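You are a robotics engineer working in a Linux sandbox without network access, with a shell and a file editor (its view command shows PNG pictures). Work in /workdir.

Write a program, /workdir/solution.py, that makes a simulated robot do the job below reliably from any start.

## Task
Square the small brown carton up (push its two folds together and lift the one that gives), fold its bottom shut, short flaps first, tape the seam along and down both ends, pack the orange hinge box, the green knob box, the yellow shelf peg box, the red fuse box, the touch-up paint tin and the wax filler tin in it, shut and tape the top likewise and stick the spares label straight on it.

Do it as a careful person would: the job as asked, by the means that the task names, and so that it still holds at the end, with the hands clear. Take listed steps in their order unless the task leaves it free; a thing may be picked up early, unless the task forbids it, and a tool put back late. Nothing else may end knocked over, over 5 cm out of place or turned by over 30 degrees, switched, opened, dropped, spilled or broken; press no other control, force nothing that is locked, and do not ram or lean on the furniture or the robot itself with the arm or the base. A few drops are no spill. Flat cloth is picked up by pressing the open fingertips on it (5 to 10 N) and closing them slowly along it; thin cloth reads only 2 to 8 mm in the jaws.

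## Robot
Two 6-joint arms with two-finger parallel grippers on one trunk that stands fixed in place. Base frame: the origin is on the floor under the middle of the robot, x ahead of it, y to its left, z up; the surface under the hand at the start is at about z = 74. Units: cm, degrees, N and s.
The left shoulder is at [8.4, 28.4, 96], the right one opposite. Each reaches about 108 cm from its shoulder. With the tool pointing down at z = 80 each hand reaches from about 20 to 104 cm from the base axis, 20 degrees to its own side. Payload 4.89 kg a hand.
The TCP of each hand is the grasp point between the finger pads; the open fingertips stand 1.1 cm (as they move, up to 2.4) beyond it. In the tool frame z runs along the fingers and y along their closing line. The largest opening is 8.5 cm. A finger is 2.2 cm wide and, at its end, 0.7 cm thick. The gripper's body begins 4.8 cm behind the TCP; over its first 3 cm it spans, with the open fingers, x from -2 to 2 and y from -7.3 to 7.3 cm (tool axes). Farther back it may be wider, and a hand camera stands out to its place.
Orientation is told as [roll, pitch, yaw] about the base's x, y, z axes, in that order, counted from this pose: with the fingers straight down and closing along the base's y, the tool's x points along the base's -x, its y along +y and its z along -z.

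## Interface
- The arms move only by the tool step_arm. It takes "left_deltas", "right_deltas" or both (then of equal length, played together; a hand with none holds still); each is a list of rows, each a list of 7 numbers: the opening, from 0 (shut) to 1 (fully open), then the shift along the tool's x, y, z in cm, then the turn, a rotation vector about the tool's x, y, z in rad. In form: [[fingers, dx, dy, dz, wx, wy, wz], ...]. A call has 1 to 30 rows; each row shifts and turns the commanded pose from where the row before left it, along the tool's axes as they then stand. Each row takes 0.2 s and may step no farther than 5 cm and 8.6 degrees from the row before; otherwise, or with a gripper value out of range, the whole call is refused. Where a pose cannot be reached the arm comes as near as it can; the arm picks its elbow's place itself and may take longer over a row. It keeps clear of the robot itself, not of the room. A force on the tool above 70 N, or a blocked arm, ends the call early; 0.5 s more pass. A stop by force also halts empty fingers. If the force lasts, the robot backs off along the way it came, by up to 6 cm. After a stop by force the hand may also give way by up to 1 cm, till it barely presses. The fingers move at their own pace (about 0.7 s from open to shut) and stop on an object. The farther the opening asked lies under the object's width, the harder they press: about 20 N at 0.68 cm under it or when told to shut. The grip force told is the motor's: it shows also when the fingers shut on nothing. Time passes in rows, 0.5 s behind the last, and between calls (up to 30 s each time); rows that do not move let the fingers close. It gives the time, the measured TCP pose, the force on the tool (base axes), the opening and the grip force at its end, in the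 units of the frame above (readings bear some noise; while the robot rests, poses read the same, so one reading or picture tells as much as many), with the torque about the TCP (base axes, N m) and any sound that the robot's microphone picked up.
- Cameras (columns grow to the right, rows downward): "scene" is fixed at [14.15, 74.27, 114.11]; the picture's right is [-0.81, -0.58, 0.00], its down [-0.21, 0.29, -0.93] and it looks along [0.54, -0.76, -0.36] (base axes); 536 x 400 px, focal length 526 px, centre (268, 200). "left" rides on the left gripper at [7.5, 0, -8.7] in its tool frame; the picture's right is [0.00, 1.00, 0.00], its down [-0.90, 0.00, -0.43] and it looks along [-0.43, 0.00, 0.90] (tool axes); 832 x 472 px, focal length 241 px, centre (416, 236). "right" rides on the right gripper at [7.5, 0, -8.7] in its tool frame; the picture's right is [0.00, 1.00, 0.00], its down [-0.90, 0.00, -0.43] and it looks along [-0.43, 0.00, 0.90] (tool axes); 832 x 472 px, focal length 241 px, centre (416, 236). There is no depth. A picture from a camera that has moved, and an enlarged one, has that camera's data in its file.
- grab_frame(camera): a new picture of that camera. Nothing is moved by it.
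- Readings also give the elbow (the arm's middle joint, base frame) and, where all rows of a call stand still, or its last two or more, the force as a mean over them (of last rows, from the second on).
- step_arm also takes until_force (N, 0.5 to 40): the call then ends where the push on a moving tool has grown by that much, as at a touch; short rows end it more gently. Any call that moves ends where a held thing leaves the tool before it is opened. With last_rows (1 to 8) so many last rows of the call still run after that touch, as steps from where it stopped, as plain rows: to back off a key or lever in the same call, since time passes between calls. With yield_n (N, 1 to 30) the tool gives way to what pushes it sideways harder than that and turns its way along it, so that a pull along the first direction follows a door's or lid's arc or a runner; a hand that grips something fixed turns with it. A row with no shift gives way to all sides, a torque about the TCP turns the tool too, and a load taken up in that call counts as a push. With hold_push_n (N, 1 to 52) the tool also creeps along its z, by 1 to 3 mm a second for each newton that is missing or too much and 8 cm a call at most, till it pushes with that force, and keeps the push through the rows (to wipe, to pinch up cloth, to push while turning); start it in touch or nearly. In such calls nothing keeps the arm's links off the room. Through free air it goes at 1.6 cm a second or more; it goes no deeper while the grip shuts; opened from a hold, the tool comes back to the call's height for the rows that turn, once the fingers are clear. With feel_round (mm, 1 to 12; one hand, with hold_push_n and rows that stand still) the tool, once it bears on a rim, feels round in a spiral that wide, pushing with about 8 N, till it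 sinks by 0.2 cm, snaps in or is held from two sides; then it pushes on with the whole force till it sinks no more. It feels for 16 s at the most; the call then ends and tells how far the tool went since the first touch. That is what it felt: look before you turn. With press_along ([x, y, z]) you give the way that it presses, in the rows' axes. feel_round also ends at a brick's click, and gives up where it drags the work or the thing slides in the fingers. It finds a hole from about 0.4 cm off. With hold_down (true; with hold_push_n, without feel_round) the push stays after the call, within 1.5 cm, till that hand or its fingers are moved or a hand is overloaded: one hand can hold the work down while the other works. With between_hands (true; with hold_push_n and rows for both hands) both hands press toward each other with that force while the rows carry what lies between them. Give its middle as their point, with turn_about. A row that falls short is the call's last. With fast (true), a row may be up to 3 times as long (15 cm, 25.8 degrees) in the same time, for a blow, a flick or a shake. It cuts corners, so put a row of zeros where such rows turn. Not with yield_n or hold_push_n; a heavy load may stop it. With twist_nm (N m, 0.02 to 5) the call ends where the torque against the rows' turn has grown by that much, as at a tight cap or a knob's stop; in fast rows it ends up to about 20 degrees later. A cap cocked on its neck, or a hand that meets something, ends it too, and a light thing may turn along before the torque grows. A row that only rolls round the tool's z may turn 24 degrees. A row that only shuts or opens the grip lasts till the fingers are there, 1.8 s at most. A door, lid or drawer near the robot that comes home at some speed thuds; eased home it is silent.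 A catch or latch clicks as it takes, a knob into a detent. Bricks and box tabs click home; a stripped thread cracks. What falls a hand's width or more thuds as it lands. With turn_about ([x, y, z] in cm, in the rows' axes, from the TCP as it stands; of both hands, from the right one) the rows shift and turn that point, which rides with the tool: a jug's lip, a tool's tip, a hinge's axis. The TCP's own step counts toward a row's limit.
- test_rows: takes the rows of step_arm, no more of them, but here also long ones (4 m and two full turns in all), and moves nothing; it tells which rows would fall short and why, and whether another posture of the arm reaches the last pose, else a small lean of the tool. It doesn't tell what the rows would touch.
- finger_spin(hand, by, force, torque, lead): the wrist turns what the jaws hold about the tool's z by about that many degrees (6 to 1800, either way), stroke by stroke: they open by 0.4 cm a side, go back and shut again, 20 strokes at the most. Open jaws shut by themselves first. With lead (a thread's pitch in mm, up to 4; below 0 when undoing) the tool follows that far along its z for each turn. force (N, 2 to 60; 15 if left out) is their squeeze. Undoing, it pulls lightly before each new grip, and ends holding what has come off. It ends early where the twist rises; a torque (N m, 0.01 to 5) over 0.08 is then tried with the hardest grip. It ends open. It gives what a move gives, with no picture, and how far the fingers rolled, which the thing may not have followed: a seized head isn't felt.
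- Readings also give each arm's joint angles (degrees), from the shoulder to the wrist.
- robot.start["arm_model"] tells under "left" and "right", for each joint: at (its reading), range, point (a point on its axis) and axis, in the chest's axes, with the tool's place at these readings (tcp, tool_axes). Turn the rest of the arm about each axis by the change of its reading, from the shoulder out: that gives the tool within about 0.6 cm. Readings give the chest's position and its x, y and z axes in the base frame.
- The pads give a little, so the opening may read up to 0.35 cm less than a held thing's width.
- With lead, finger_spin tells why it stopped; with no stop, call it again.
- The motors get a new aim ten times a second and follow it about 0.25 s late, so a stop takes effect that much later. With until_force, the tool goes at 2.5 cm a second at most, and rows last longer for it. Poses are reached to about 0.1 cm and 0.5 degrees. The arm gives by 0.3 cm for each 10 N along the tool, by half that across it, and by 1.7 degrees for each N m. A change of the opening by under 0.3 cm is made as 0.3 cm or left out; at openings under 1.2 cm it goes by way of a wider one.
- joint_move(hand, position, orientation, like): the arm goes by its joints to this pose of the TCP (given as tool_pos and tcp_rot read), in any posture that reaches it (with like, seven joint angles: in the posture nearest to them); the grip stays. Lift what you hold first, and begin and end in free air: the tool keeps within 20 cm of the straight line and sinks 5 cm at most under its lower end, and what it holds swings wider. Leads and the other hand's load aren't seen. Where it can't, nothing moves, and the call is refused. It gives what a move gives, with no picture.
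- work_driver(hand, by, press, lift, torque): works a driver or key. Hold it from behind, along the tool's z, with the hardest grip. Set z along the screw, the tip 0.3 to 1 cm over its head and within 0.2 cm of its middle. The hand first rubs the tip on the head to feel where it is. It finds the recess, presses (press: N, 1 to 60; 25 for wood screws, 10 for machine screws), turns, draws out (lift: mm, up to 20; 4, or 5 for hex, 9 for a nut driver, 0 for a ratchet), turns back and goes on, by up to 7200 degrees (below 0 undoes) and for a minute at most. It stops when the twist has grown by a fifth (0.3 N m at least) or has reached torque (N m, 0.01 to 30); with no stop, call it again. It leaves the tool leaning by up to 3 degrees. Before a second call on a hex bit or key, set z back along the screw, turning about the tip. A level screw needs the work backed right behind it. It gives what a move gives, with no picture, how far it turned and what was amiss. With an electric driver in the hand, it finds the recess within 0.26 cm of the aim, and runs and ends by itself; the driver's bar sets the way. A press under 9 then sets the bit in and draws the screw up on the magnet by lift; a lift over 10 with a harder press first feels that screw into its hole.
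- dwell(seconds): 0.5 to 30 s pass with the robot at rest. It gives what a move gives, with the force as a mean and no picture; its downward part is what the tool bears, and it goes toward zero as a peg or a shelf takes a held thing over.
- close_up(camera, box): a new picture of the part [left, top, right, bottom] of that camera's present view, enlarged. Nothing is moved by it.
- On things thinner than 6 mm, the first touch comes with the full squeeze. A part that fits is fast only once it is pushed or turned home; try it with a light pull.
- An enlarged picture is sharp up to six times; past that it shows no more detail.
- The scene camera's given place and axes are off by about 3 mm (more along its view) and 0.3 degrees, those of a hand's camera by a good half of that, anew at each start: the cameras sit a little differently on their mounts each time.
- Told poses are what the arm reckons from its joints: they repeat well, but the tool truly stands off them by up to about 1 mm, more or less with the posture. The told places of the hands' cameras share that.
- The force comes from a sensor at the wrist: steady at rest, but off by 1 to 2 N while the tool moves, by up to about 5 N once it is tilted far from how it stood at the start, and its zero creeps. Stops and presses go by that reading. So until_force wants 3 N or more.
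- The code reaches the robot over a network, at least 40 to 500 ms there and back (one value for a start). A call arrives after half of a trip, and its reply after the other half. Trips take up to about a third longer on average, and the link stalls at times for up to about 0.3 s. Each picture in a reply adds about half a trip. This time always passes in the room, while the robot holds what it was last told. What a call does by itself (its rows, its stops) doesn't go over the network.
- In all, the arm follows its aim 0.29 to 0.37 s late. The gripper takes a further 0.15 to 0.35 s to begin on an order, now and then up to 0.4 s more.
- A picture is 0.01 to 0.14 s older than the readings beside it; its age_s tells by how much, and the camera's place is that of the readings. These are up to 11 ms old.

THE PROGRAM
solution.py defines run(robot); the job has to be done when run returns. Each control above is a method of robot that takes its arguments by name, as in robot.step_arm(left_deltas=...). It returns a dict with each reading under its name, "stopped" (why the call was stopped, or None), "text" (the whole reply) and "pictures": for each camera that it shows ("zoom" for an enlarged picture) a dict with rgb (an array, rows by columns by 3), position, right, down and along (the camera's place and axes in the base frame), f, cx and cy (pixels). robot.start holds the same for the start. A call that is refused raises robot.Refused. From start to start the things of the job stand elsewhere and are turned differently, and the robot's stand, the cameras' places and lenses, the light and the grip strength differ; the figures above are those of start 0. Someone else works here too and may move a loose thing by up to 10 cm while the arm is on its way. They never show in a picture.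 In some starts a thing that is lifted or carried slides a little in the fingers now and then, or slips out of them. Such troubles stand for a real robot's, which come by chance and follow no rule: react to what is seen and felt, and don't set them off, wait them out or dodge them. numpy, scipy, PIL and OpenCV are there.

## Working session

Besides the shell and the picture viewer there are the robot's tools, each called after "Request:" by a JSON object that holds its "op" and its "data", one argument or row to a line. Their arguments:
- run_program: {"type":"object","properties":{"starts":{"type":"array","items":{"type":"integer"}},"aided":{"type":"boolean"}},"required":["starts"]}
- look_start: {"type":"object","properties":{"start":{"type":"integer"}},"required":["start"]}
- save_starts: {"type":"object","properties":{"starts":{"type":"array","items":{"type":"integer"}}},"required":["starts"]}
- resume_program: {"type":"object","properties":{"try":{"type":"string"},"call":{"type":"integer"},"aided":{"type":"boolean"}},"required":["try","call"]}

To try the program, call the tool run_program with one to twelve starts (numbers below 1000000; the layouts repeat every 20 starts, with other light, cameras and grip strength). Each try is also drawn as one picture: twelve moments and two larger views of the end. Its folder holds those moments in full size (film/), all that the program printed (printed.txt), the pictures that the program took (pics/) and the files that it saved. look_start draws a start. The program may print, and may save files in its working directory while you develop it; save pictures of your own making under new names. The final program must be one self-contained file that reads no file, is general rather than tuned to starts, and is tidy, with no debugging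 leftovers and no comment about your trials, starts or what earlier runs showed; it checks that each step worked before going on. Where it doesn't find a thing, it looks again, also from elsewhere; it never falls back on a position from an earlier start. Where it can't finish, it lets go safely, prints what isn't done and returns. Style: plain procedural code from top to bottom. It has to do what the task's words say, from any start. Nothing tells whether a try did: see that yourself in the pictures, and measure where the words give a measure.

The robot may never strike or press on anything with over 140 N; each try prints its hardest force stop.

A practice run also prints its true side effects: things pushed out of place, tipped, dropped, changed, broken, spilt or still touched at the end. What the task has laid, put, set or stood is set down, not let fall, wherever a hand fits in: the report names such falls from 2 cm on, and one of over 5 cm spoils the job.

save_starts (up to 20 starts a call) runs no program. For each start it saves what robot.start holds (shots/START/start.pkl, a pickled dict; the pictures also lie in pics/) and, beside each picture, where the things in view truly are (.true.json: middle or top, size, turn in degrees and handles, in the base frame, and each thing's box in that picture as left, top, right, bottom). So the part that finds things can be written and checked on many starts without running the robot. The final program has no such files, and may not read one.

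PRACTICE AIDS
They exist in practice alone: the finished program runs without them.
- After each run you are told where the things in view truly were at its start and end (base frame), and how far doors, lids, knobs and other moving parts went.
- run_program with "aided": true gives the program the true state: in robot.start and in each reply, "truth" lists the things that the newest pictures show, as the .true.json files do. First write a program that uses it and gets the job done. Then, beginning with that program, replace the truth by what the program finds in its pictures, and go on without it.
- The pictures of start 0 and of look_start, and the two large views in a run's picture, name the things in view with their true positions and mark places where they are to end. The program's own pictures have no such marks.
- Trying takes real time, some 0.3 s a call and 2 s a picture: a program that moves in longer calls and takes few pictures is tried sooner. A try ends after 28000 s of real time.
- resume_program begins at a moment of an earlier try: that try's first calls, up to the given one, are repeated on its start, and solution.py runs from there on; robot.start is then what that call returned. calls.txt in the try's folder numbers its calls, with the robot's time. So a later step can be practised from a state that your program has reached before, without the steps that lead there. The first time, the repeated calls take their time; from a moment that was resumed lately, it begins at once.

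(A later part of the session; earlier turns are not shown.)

```bash
cd /workdir && ls && wc -l src/*.py
```

```text
col.py
d1.py
dbg.py
dev.py
e1.py
e10.py
e11.py
e12.py
e13.py
e14.py
e2.py
e3.py
e4.py
e5.py
e6.py
e7.py
e8.py
e9.py
ed.py
glib.py
hooks.py
kin.py
last.sh
logs.sh
mk.py
mk.sh
mont.py
off.py
pics
plan_test.py
reach.py
reach2.py
rect.py
runs
shots
solution.py
sq.py
src
start0
sumlog.sh
summ.py
t1.py
t2.py
t3.py
tmp_exp.py
tops.py
truth.py
v
vd.py
vt.py
xlib.py
  249 src/a_core.py
  317 src/b_see.py
  286 src/c_square.py
  370 src/d_close.py
  209 src/e_pack.py
  117 src/f_label.py
   55 src/z_run.py
 1603 total
```

```bash
cd /workdir && cat src/a_core.py && cat src/z_run.py && cat mk.py
```

```text
"""Set up a flat carton, close and tape its bottom, pack it, close and tape its top and label it.

Lengths are in cm, angles in degrees. A pose is (position, 3x3 orientation) in the base frame.
A place is (x, y, heading). In the carton's own frame, y runs along the seam and x across it.
"""
import itertools

import cv2
import numpy as np
from scipy.spatial.transform import Rotation

X, Y, Z = np.eye(3)
DOWN = np.diag([-1.0, 1.0, -1.0])      # fingers down, closing along y, camera toward the robot
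HANDS = ("left", "right")
SIDE = {"left": 1, "right": -1}
TABLE = 74.0
SHOULDER = {hand: np.array([8, 41.6 * side, 95.5]) for hand, side in SIDE.items()}
REACH = 87.5                           # from the shoulder to the wrist
WRIST = 24.4                           # from the wrist to the TCP

S = {}                                 # the robot, its last reply, the commanded poses, what was found


class Failed(Exception):
    """A step that could not be made to work."""


# ---------------------------------------------------------------- geometry

def vec(*a):
    return np.array(a, float)


def unit(v):
    return np.asarray(v, float) / np.linalg.norm(v)


def rot(axis, angle):
    return Rotation.from_rotvec(unit(axis) * np.radians(angle)).as_matrix()


def sin(angle):
    return np.sin(np.radians(angle))


def cos(angle):
    return np.cos(np.radians(angle))


def wrap(angle, period=360):
    return (angle + period / 2) % period - period / 2


def world(place, points):
    """Points given in the frame of a place on the table (z above the table), in the base frame."""
    return np.asarray(points, float) @ rot(Z, place[2]).T + vec(place[0], place[1], TABLE)


def block(xs, ys, zs):
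    return np.array([(x, y, z) for x in xs for y in ys for z in zs], float)


def drum(x, y, radius, zs):
    return np.array([(x + radius * cos(a), y + radius * sin(a), z) for a in range(0, 360, 12) for z in zs])


def leaning(out, lean, up=Z):
    """Fingers along -up, the hand leaning toward `out`, the camera on that side."""
    z = -(up * cos(lean) + out * sin(lean))
    x = unit(out - z * (z @ out))
    return np.column_stack([x, np.cross(z, x), z])


def moved(pose, shift):
    return pose[0] + shift, pose[1]


def between(a, b, n):
    turn = Rotation.from_matrix(a[1].T @ b[1]).as_rotvec()
    return [(a[0] + (b[0] - a[0]) * k / n, a[1] @ Rotation.from_rotvec(turn * k / n).as_matrix())
            for k in range(1, n + 1)]


def steps(a, b, length, angle):
    turn = np.degrees(Rotation.from_matrix(a[1].T @ b[1]).magnitude())
    return max(1, int(np.ceil(max(np.linalg.norm(b[0] - a[0]) / length, turn / angle) - 1e-6)))


def hand_outline(pose, opening):
    """Points on the gripper."""
    y = opening / 2
    points = np.vstack([block((-1.1, 0, 1.1), (-y - 0.7, y + 0.7), (2,)), block((-1.1, 1.1), (-y - 1.3, y + 1.3), (-1,)),
                        block((-1.9, 1.9), (-7.2, 7.2), (-5.5, -9)), block((9.4,), (-2.2, 2.2), (-7.3, -10.5)),
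                        block((-6.6,), (-2, 2), (-8, -13)), drum(0, 0, 5.5, (-17,))])
    return pose[0] + points @ pose[1].T


def box_gap(place, sizes, points):
    """How near these points come to a box on the table, given by its half length, half width and height."""
    outside = np.abs((points - world(place, (0, 0, 0))) @ rot(Z, place[2])) - sizes
    return (np.linalg.norm(np.maximum(outside, 0), axis=1) + np.minimum(outside.max(1), 0)).min()


def wrist_offset(hand, pose):
    return pose[0] - WRIST * pose[1][:, 2] - SHOULDER[hand]


def leaned_in(hand, pose):
    """The pose, leaned toward the shoulder as far as the arm's reach needs it."""
    offset = wrist_offset(hand, pose)
    axis = np.cross(pose[1][:, 2], unit(offset))
    return pose[0], rot(axis, np.degrees(max(np.linalg.norm(offset) - REACH, 0) / WRIST / np.linalg.norm(axis))) @ pose[1]


def drawn_in(hand, pose):
    """The pose, shifted toward the shoulder as far as the arm's reach needs it."""
    offset = wrist_offset(hand, pose)
    most = np.sqrt(REACH ** 2 - offset[2] ** 2)
    return moved(pose, np.r_[offset[:2], 0] * min(most / np.hypot(*offset[:2]) - 1, 0))


# ---------------------------------------------------------------- motion

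def measured(hand):
    reply = S["reply"]
    turn = Rotation.from_euler("xyz", reply[hand + "_tcp_rot"], degrees=True).as_matrix()
    return np.array(reply[hand + "_tool_pos"], float), turn @ DOWN


def width(hand):
    return S["reply"][hand + "_width"]


def tare(*hands):
    for hand in hands:
        S["zero", hand] = np.array(S["reply"][hand + "_force"], float)


def force(hand):
    return np.array(S["reply"][hand + "_force"], float) - S["zero", hand]


def begin(robot):
    S.clear()
    S.update(robot=robot, reply=robot.start, items={}, packed=set(), lost={})
    for hand in HANDS:
        S[hand] = measured(hand)
        S["opening", hand], S["load", hand] = min(8.5, width(hand)), None
    tare(*HANDS)


def play(left=None, right=None, **options):
    """Take the hands through lists of poses, together. Tells why the robot stopped, if it did."""
    paths = {hand: list(path) for hand, path in zip(HANDS, (left, right)) if path is not None}
    fine = {hand: [] for hand in paths}
    for i in range(max(map(len, paths.values()))):
        legs = {hand: (fine[hand][-1] if i else S[hand], path[min(i, len(path) - 1)]) for hand, path in paths.items()}
        n = max(steps(a, b, 4.8, 8.4) for a, b in legs.values())
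        for hand, (a, b) in legs.items():
            fine[hand] += between(a, b, n)
    for first in range(0, len(fine[hand]), 30):
        rows = {}
        for hand, path in fine.items():
            rows[hand + "_deltas"] = []
            for p, R in path[first:first + 30]:
                p0, R0 = S[hand]
                row = np.r_[S["opening", hand] / 8.5, R0.T @ (p - p0), Rotation.from_matrix(R0.T @ R).as_rotvec()]
                rows[hand + "_deltas"].append(row.tolist())
                S[hand] = p, R
        S["reply"] = S["robot"].step_arm(**rows, **options)
        for hand in HANDS:
            if S["load", hand] and width(hand) < S["load", hand]["least"]:
                lost, S["load", hand] = S["load", hand], None
                S["lost"][lost["name"]] = measured(hand)[0]
                raise Failed(f"the {lost['name']} slipped out of the fingers")
        if S["reply"]["stopped"]:
            for hand in HANDS:
                S[hand] = measured(hand)
            return S["reply"]["stopped"]
    return None


def go(left=None, right=None, speed=4.0, turn=8.0, **options):
    """Straight moves to poses, at so many cm and degrees a row."""
    goals = {hand: pose for hand, pose in zip(HANDS, (left, right)) if pose is not None}
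    n = max(steps(S[hand], pose, speed, turn) for hand, pose in goals.items())
    return play(**{hand: between(S[hand], pose, n) for hand, pose in goals.items()}, **options)


def travel(left=None, right=None, speed=4.0, turn=8.0):
    """Straight moves that have to arrive. What the hands miss by is made good by their next move."""
    goals = {hand: pose for hand, pose in zip(HANDS, (left, right)) if pose is not None}
    for attempt in range(3):
        stop = go(**goals, speed=speed, turn=turn)
        for hand in goals:
            if steps(S[hand], measured(hand), 0.25, 0.7) > 1:
                S[hand] = measured(hand)
        if not stop and all(np.linalg.norm(S[hand][0] - pose[0]) < 0.8 for hand, pose in goals.items()):
            return
        if stop and "left the tool" not in stop:
            break
    raise Failed(f"a hand did not get to its place ({stop or 'out of reach'})")


def set_opening(**openings):
    """The openings, in cm, that the next rows ask for."""
    for hand, opening in openings.items():
        S["opening", hand] = float(np.clip(opening, 0, 8.5))


def grip(hand, opening):
    S["load", hand] = None
    set_opening(**{hand: opening})
    play(**{hand: [S[hand]]})


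def grasp(hand, name, least, most):
    """Shuts the fingers on a thing of about that width. From then on, every move checks that it is still there."""
    opening = S["opening", hand]
    grip(hand, 0)
    if least < width(hand) < most:
        S["load", hand] = dict(name=name, least=least - 0.3)
        return True
    grip(hand, opening)
    return False


def wrist_roll(hand, pose):
    """About how far the last joint is turned from its middle, where the camera faces the robot."""
    offset = wrist_offset(hand, pose)
    arm = np.degrees(np.arctan2(offset[1], offset[0]) + SIDE[hand] * np.arcsin(13.3 / np.hypot(*offset[:2])))
    return wrap(np.degrees(np.arctan2(pose[1][1, 1], pose[1][0, 1])) - 90 - arm)


def swivel(hand, goal):
    """A move in which the hand turns about the vertical the way that its last joint allows."""
    first, last = wrist_roll(hand, S[hand]), wrist_roll(hand, goal)
    if abs(last - first) > 110:
        half = (last - first) / 2
        middle = between((S[hand][0], rot(Z, half) @ S[hand][1]), (goal[0], rot(Z, -half) @ goal[1]), 2)[0]
        travel(**{hand: drawn_in(hand, middle)})
    travel(**{hand: goal})


def raise_hands(z, hands=HANDS):
    goals = {hand: leaned_in(hand, moved(S[hand], Z * (z - S[hand][0][2]))) for hand in hands if S[hand][0][2] < z - 0.1}
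    if goals:
        travel(**goals)


# ---------------------------------------------------------------- the job

# What to do, and how often it may be begun.
STEPS = [
    ("find the things", survey, 2),
    ("square the carton up", square_up, 2),
    ("stand it bottom up", stand_bottom_up, 1),
    ("fold the bottom shut", fold_flaps, 2),
    ("tape the bottom", tape_seam, 5),
    ("stand it upright", turn_upright, 1),
    ("pack it", pack, 10),
    ("fold the top shut", fold_flaps, 2),
    ("tape the top", tape_seam, 5),
    ("stick the label on", stick_label, 1),
]


def let_go():
    """Sets down whatever the hands hold and takes them clear."""
    for hand in HANDS:
        S[hand] = measured(hand)
    raise_hands(TABLE + 32)
    if S["load", "right"]:
        put_gun_back()
    if S["load", "left"]:
        bring_nearer()
    raise_hands(TABLE + 36)
    for hand in HANDS:
        grip(hand, 8.5)


def tried(step):
    """Runs a step. Returns what went wrong, if anything did."""
    try:
        step()
    except (Failed, S["robot"].Refused) as trouble:
        return str(trouble)
    return None


def run(robot):
    begin(robot)
    for number, (name, step, tries) in enumerate(STEPS):
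        for attempt in range(tries):
            trouble = tried(step)
            if trouble is None:
                break
            print(f"Trouble at the step '{name}': {trouble}.")
            tried(let_go)
        else:
            print("Not done: " + "; ".join(name for name, _, _ in STEPS[number:]) + ".")
            return
    tried(let_go)
    print("The carton is packed, taped and labelled.")
"""mk.py final | mk.py LAST [FIRST RUN[_N],RUN.. [@CALL]] [v] [x] -> solution.py   (x: append tmp_exp.py)"""
import numpy as np,sys,glob,pickle,base64,zlib,os
src=''.join(open(f).read() for f in sorted(glob.glob('/workdir/src/*.py')))
a=[x for x in sys.argv[1:] if x not in('v','x') and x[0]!='@']; at=[int(x[1:]) for x in sys.argv if x[0]=='@']
if a[0]!='final':
    st=''; first=0
    if len(a)>1:
        first=int(a[1]); ss=[]
        for r in a[2].split(','):
          r=r.split('_')
          for d in glob.glob(f'/workdir/runs/{int(r[0]):03d}_start'+(r[1] if r[1:] else '*')):
            if not os.path.exists(f'{d}/state{first}.pkl'): continue
            s=pickle.load(open(f'{d}/state{first}.pkl','rb'))
            if at: s={k:v for k,v in s.items() if k not in('left','right') and k[0]!='opening'}; s['n']=at[0]
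            s['packed']=set(s.get('packed',()))
            if 'gun' in s: s['gun']=s['gun'][:3]; s['gun home']=s.get('gun home',s['gun'])[:3]
            for k in('room','backdrop'):
                if k in s: s[k]=(s[k]*4).round()/4
            ss.append(s); print('resume',d[9:],'call',s['n'])
        st=base64.b64encode(zlib.compress(pickle.dumps(ss))).decode()
    src+=open('/workdir/dev.py').read()+open('/workdir/hooks.py').read()+f"\nFIRST={first}; LAST={a[0]}; VERB={'v' in sys.argv}; STATE='{st}'\n"
    if 'x' in sys.argv: src+=open('/workdir/tmp_exp.py').read()
open('/workdir/solution.py','w').write(src); compile(src,'s','exec')
```

```bash
cd /workdir && cat src/b_see.py
```

```text
# ---------------------------------------------------------------- pictures

CAMERA = vec(7.5, 0, -8.7)             # in the tool frame
CAMERA_AXES = np.column_stack([vec(0, 1, 0), vec(-0.9024, 0, -0.431), vec(-0.431, 0, 0.9024)])
FINGER_ROW = 268                       # below this row the fingers come into the picture

# Colours as ranges of hue (degrees) and saturation in the plane of log(red / green), log(blue / green).
TABLE_COLOUR = vec(-0.15, 0.11)
CARD = (-75, -44, 0.2, 0.55)
TAPE = (-70, -44, 0.55, 0.95)
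BLUE = (120, 160, 0.36, 2)

# Things to pack: length, width and height, whether round, and colour.
ITEMS = {
    "orange hinge box": ((8.5, 5.0, 3.6), False, (-66, -38, 0.72, 3)),
    "green knob box": ((7.0, 3.6, 3.6), False, (-160, -120, 0.35, 3)),
    "yellow shelf peg box": ((5.5, 4.0, 2.6), False, (-95, -70, 0.6, 3)),
    "red fuse box": ((5.0, 3.0, 2.8), False, (-22, 12, 0.4, 3)),
    "touch-up paint tin": ((4.6, 4.6, 4.0), True, (115, 165, 0.28, 2)),
    "wax filler tin": ((5.0, 5.0, 2.4), True, (-52, -25, 0.3, 0.75)),
}


def project(picture, points):
    d = np.asarray(points, float) - picture["position"]
    depth = np.maximum(d @ picture["along"], 1e-3)
    return np.stack([picture["cx"] + picture["f"] * (d @ picture["right"]) / depth,
                     picture["cy"] + picture["f"] * (d @ picture["down"]) / depth], -1)


def sample(image, pixels):
    pixels = np.clip(pixels - 0.5, -1e4, 1e4).astype(np.float32)
    return cv2.remap(image, pixels[..., 0], pixels[..., 1], cv2.INTER_LINEAR, borderValue=0)


def develop(picture, hand, opening):
    """Adds the colours relative to the table, and which pixels the gripper leaves free."""
    light = np.log(cv2.GaussianBlur(picture["rgb"].astype(np.float32), (0, 0), 0.8) + 4)
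    colour = np.dstack([light[..., 0] - light[..., 1], light[..., 2] - light[..., 1], light[..., 1]])
    rows, columns = np.indices(colour.shape[:2])
    across, down = (columns - picture["cx"]) / picture["f"], (rows - picture["cy"]) / picture["f"]
    picture["free"] = ((down < (FINGER_ROW - 236) / 241) | (down < 0.58) & (np.abs(across) < 0.041 * opening - 0.03))
    if ("table colour", hand) not in S:
        pixels = project(picture, block(np.arange(62, 92), np.arange(-45, 55), (TABLE,)))[None]
        seen = sample(colour, pixels)[sample(picture["free"].astype(np.float32), pixels) > 0.99]
        blueness = seen[:, 1] - seen[:, 0]
        S["table colour", hand] = np.median(seen[np.abs(blueness - np.percentile(blueness, 72)) < 0.08], 0)
    red, blue, picture["light"] = np.moveaxis(colour - S["table colour", hand], -1, 0)
    picture["off table"] = np.hypot(red, blue)
    red, blue = red + TABLE_COLOUR[0], blue + TABLE_COLOUR[1]
    picture["hue"], picture["saturation"] = np.degrees(np.arctan2(blue, red)), np.hypot(red, blue)
    return picture


def photo(hand, points=None):
    """A picture from a hand; with points, enlarged to the part that shows them."""
    box = None
    if points is not None:
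        p, R = measured(hand)
        right, down, along = (R @ CAMERA_AXES).T
        view = dict(position=p + R @ CAMERA, right=right, down=down, along=along, f=241.3, cx=416, cy=236)
        pixels = project(view, points)
        low, high = np.maximum(pixels.min(0), 0), np.minimum(pixels.max(0), (832, 472))
        if (high - low).min() > 20:
            box = [int(v) for v in (*low, *high)]
    if box:
        picture = S["robot"].close_up(camera=hand, box=box)["pictures"]["zoom"]
    else:
        picture = S["robot"].grab_frame(camera=hand)["pictures"][hand]
    return develop(dict(picture), hand, width(hand))


def ramp(values, low, high):
    return np.clip((values - low) / (high - low), 0, 1).astype(np.float32)


def like(picture, colour):
    """1 where the picture has that colour, else 0."""
    hue, saturation = picture["hue"], picture["saturation"]
    return (ramp(hue - colour[0], -3, 3) * ramp(colour[1] - hue, -3, 3)
            * ramp(saturation / colour[2], 0.85, 1.15) * ramp(saturation / colour[3], 1.1, 0.9))


def white(picture):
    return ramp(picture["saturation"], 0.2, 0.12) * ramp(picture["light"], 0.05, 0.35)


def not_table(picture):
    return np.maximum(ramp(picture["off table"], 0.06, 0.17), ramp(picture["light"], -0.55, -0.85))


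GRID = 0.25                            # cell of the plans of the table
PLAN_X, PLAN_Y = np.arange(35, 118, GRID), np.arange(-72, 78, GRID)


def plan(picture, image, height):
    """An image drawn on a level plane that high above the table; rows are x, columns y."""
    x, y = np.meshgrid(PLAN_X, PLAN_Y, indexing="ij")
    pixels = project(picture, np.dstack([x, y, np.full_like(x, TABLE + height)]))
    return sample(image * picture["free"].astype(np.float32), pixels)


def cells(points):
    """Base-frame points as (column, row) of a plan."""
    points = np.asarray(points)
    return np.stack([points[..., 1] - PLAN_Y[0], points[..., 0] - PLAN_X[0]], -1) / GRID


def mean_near(layer, radius):
    """The mean of a plan over a disc around each cell."""
    n = 2 * int(radius / GRID) + 1
    disc = cv2.getStructuringElement(cv2.MORPH_ELLIPSE, (n, n)).astype(np.float32)
    return cv2.filter2D(layer, -1, disc / disc.sum(), borderType=cv2.BORDER_CONSTANT)


def peak(layer):
    i, j = np.unravel_index(layer.argmax(), layer.shape)
    return layer[i, j], vec(PLAN_X[i], PLAN_Y[j])


def around(point, radius):
    """A plan of the cells within that radius of a point."""
    return (np.hypot(PLAN_X[:, None] - point[0], PLAN_Y - point[1]) <= radius).astype(np.float32)


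def match(picture, image, corners, headings, guess, where):
    """Where the silhouette of a convex thing best fills an image with nothing around it: (score, place)."""
    height, eye = corners[:, 2].mean(), picture["position"]
    layer = plan(picture, image, height)
    best = (-np.inf, None)
    for heading in headings:
        points = world((*guess[:2], heading), corners)
        shadow = (eye + (points - eye) * ((eye[2] - TABLE - height) / (eye[2] - points[:, 2:])))[:, :2] - guess[:2]
        n = int(np.abs(shadow).max() / GRID) + 5
        inside = np.zeros((2 * n + 1, 2 * n + 1), np.float32)
        cv2.fillConvexPoly(inside, cv2.convexHull(np.int32(np.round(shadow[:, ::-1] / GRID + n))), 1)
        rim = cv2.dilate(inside, cv2.getStructuringElement(cv2.MORPH_ELLIPSE, (9, 9))) - inside
        score, spot = peak(cv2.filter2D(layer, -1, inside / inside.sum() - 0.7 * rim / rim.sum()) * where)
        if score > best[0]:
            best = (score, np.r_[spot, heading])
    return best


def fit(parts, place, reaches=(1.5, 0.8, 0.5, 0.4), turns=True):
    """Moves a place until the outlines of convex parts, (picture, image, corners), lie on the images' edges.

    Returns the place and the share of the visible outline that has an edge under it."""
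    place, share = np.array(place, float), 0.0
    for reach in reaches:
        slopes, misses, weights = [], [], []
        for picture, image, corners in parts:
            points = world(place, corners)
            pixels = project(picture, points)
            scale = picture["f"] / np.linalg.norm(points.mean(0) - picture["position"])
            hull = cv2.convexHull(pixels.astype(np.float32), returnPoints=False)[:, 0]
            spots, normals = [], []
            for i, j in zip(hull, np.roll(hull, -1)):
                n = int(np.linalg.norm(pixels[j] - pixels[i]) / (0.3 * scale) + 0.5)
                if n:
                    along = unit(pixels[j] - pixels[i])
                    spots += [points[i] + (points[j] - points[i]) * (k + 0.5) / n for k in range(n)]
                    normals += [(along[1], -along[0])] * n
            spots, normals = np.array(spots), np.array(normals)
            at = project(picture, spots)
            offsets = np.arange(-reach - 0.3, reach + 0.31, 0.03)
            probes = at[:, None] + normals[:, None] * offsets[None, :, None] * scale
            seen = sample(picture["free"].astype(np.float32), probes).min(1) > 0.99
            sums = np.cumsum(sample(image, probes), 1)
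            drop = (2 * sums[:, 10:-10] - sums[:, :-20] - sums[:, 20:]) / 10
            best = (drop * (1 - 0.25 * (offsets[10:-10] / reach) ** 2)).argmax(1)
            motions = (X, Y, np.cross(Z, spots - vec(place[0], place[1], 0)) * np.radians(1) * turns)
            slope = [((project(picture, spots + 0.01 * m) - at) * normals).sum(1) * 100 / scale for m in motions]
            slopes.append(np.transpose(slope + [np.ones(len(at))])[seen])
            misses.append(offsets[10:-10][best][seen] + 0.015)
            weights.append(ramp(drop[np.arange(len(best)), best], 0.15, 0.45)[seen])
        slopes, misses, weights = map(np.concatenate, (slopes, misses, weights))
        if weights.sum() < 8:
            return place, 0.0
        change = np.zeros(4)              # x, y, heading, and how far blur swells the outline
        for spread in (reach, reach / 2, reach / 4, reach / 4):
            w = weights / (1 + ((misses - slopes @ change) / spread) ** 2) ** 2
            normal = slopes.T @ (slopes * w[:, None]) + np.diag([0.3, 0.3, 0.002, 0.15 * w.sum()])
            change = np.linalg.solve(normal, slopes.T @ (w * misses))
        place += change[:3]
        share = (weights * (np.abs(misses - slopes @ change) < 0.25)).mean()
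    return place, share


def item_corners(name):
    size, is_round, _ = ITEMS[name]
    if is_round:
        return drum(0, 0, size[0] / 2, (0, size[2]))
    return block((-size[0] / 2, size[0] / 2), (-size[1] / 2, size[1] / 2), (0, size[2]))


def see_item(picture, name, where=1.0, exact=False):
    """The place of an item, or None; `where` is a plan of the cells that it may lie in."""
    size, is_round, colour = ITEMS[name]
    solid = not_table(picture)
    if is_round:
        solid = np.maximum(solid, ramp(picture["light"], -0.35, -0.6))
    own = like(picture, colour) * (ramp(picture["light"], -0.2, -0.45) if is_round else 1)
    alone = ramp(mean_near(plan(picture, 1 - solid, size[2] / 2), 7), 0.15, 0.3)
    amount, spot = peak(mean_near(plan(picture, own, size[2]), 2) * alone * where)
    if amount < 0.08:
        return None
    corners = item_corners(name)
    score, place = match(picture, solid, corners, [0] if is_round else range(0, 180, 10), spot, around(spot, 4))
    if score < 0.4:
        return None
    fitted, share = fit([(picture, solid, corners)], place, (0.8, 0.6, 0.5), not is_round)
    return fitted if share > 0.45 else None if exact else place


# The flat carton about its middle: its folds lie at y = +-17.75, its flaps' ends at x = +-12.45.
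FLAT = np.vstack([block((-12.45, 12.45), (17.6,), (0, 0.7)), block((-12.45, 12.45), (-17.4,), (0, 1.1)),
                  block((-5, 5), (17.75, -17.75), (0.35, 0.8))])


def see_flat(pictures):
    cards = [like(picture, CARD) for picture in pictures]
    score, place = max((match(picture, card, FLAT, range(-60, 61, 4), picture["position"], 1.0)
                        for picture, card in zip(pictures, cards)), key=lambda found: found[0])
    if score < 0.45:
        return None
    place, share = fit([(picture, card, FLAT) for picture, card in zip(pictures, cards)], place)
    return place if share > 0.5 else None


# The squared carton: half its outer width and length, and the length of a flap.
WIDE, LONG, FLAP = 7.6, 10.85, 7.4
WALL = 10.1
CARDBOARD = 0.35


def standing(long=90, short=90):
    """The carton on end, its upper long and short flaps folded in by these angles."""
    hinge = S["middle"] + WALL / 2
    x, y = WIDE - CARDBOARD - FLAP * sin(long) + CARDBOARD * cos(long), LONG - FLAP * sin(short)
    return np.vstack([block((-WIDE, WIDE), (-10.4, 10.4), (0.1, hinge)), block((-7.1, 7.1), (-LONG, LONG), (0.4, hinge - 0.2)),
                      block((-x, x), (-10.2, 10.2), (hinge + FLAP * cos(long) + CARDBOARD * sin(long),)),
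                      block((-6.9, 6.9), (-y, y), (hinge - CARDBOARD + FLAP * cos(short),))])


def lying(far, skew=0.0):
    """The carton on its side, open flaps toward the robot, its top that far to the right of its foot."""
    ends = (-WALL / 2 - FLAP, far)
    corners = np.vstack([block(ends, (-10.3, 10.3), (-WIDE, WIDE)), block(ends, (-LONG, LONG), (-7, 7))])
    return corners + np.outer(corners[:, 2], vec(0, -skew / 2 / WIDE, 0)) + Z * WIDE


def see_carton(pictures, shapes, guess):
    """The place of the carton, in one of these shapes, or None."""
    cards = [like(picture, CARD[:3] + TAPE[3:]) for picture in pictures]

    def fits(place):
        return [fit([(p, card, shape) for p, card in zip(pictures, cards)], place, (2.0, 1.0, 0.5, 0.4)) for shape in shapes]

    place, share = max(fits(guess), key=lambda found: found[1])
    if share < 0.65:
        seeds = [match(p, card, shapes[0], guess[2] + np.arange(-45, 46, 9), guess, around(guess, 16))[1]
                 for p, card in zip(pictures, cards)]
        place, share = max([(place, share)] + [found for seed in seeds for found in fits(seed)], key=lambda found: found[1])
    S["share"] = share
    return place if share > 0.45 else None


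# The gun about the middle of its handle, its nose along x.
GUN_ROLL = vec(13.2, 2.6, 0)
GUN_HANDLE = block((-6, 6), (-1, 1), (1.4, 4.4))


def see_gun(picture):
    """The gun's place and how it lies: "hub up", "covered" (its handle is) or "fallen over". Both may be None."""
    roll, blue = like(picture, TAPE), like(picture, BLUE)
    rolls, handles = plan(picture, roll, 5.4), plan(picture, blue, 3.5)
    bodies = mean_near(plan(picture, not_table(picture), 4), 1)

    def share(layer, place, points):
        return sample(layer, cells(world(place, points))[None] + 0.5).mean()

    handle, nose = block(np.arange(-5, 6), (-0.4, 0.4), (0,)), block((20, 22, 23.5), (-2.5,), (0,))
    amount, hub = peak(mean_near(plan(picture, blue, 5.4), 3) * ramp(mean_near(rolls, 5.5), 0.1, 0.45))
    if amount > 0.55:
        places = [np.r_[hub - (rot(Z, a) @ GUN_ROLL)[:2], a] for a in range(-180, 180, 2)]
        place = max(places, key=lambda p: share(handles, p, handle) + 0.5 * share(bodies, p, nose))
        if share(handles, place, handle) < 0.7:
            return place, "covered"
        parts = [(picture, like(picture, TAPE[:2] + (0.25, 2)), drum(*GUN_ROLL[:2], 5.5, (0.4, 5.4))), (picture, blue, GUN_HANDLE)]
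        return fit(parts, place, (1.2, 0.6, 0.4, 0.4))[0], "hub up"
    score, place = match(picture, blue, GUN_HANDLE, range(0, 180, 6), picture["position"], mean_near(rolls, 18) > 0.005)
    if score < 0.55:
        return None, None
    place = fit([(picture, blue, GUN_HANDLE)], place, (0.8, 0.5))[0]
    ahead, weights = block((8, 10, 13), (0,), (0,)), bodies + 4 * mean_near(rolls, 6)
    return max((np.r_[place[:2], wrap(place[2] + a)] for a in (0, 180)), key=lambda p: share(weights, p, ahead)), "fallen over"


# The label about its middle, its free end toward -x. Its far end bears a dark band.
LABEL = (10.5, 7.0)
LABEL_BAND = 2.1
DISPENSER = 7.5


def label_paper(height):
    return block((-LABEL[0] / 2, LABEL[0] / 2 - LABEL_BAND), (-LABEL[1] / 2, LABEL[1] / 2), (height,))


def see_label(picture, height=DISPENSER, headings=range(-70, 71, 7), where=1.0):
    paper, bright = label_paper(height), white(picture)
    score, place = match(picture, bright, paper, headings, picture["position"], where)
    if score < 0.55:
        return None
    place, share = fit([(picture, bright, paper)], place, (0.8, 0.5, 0.4))
    return place if share > 0.6 else None
```

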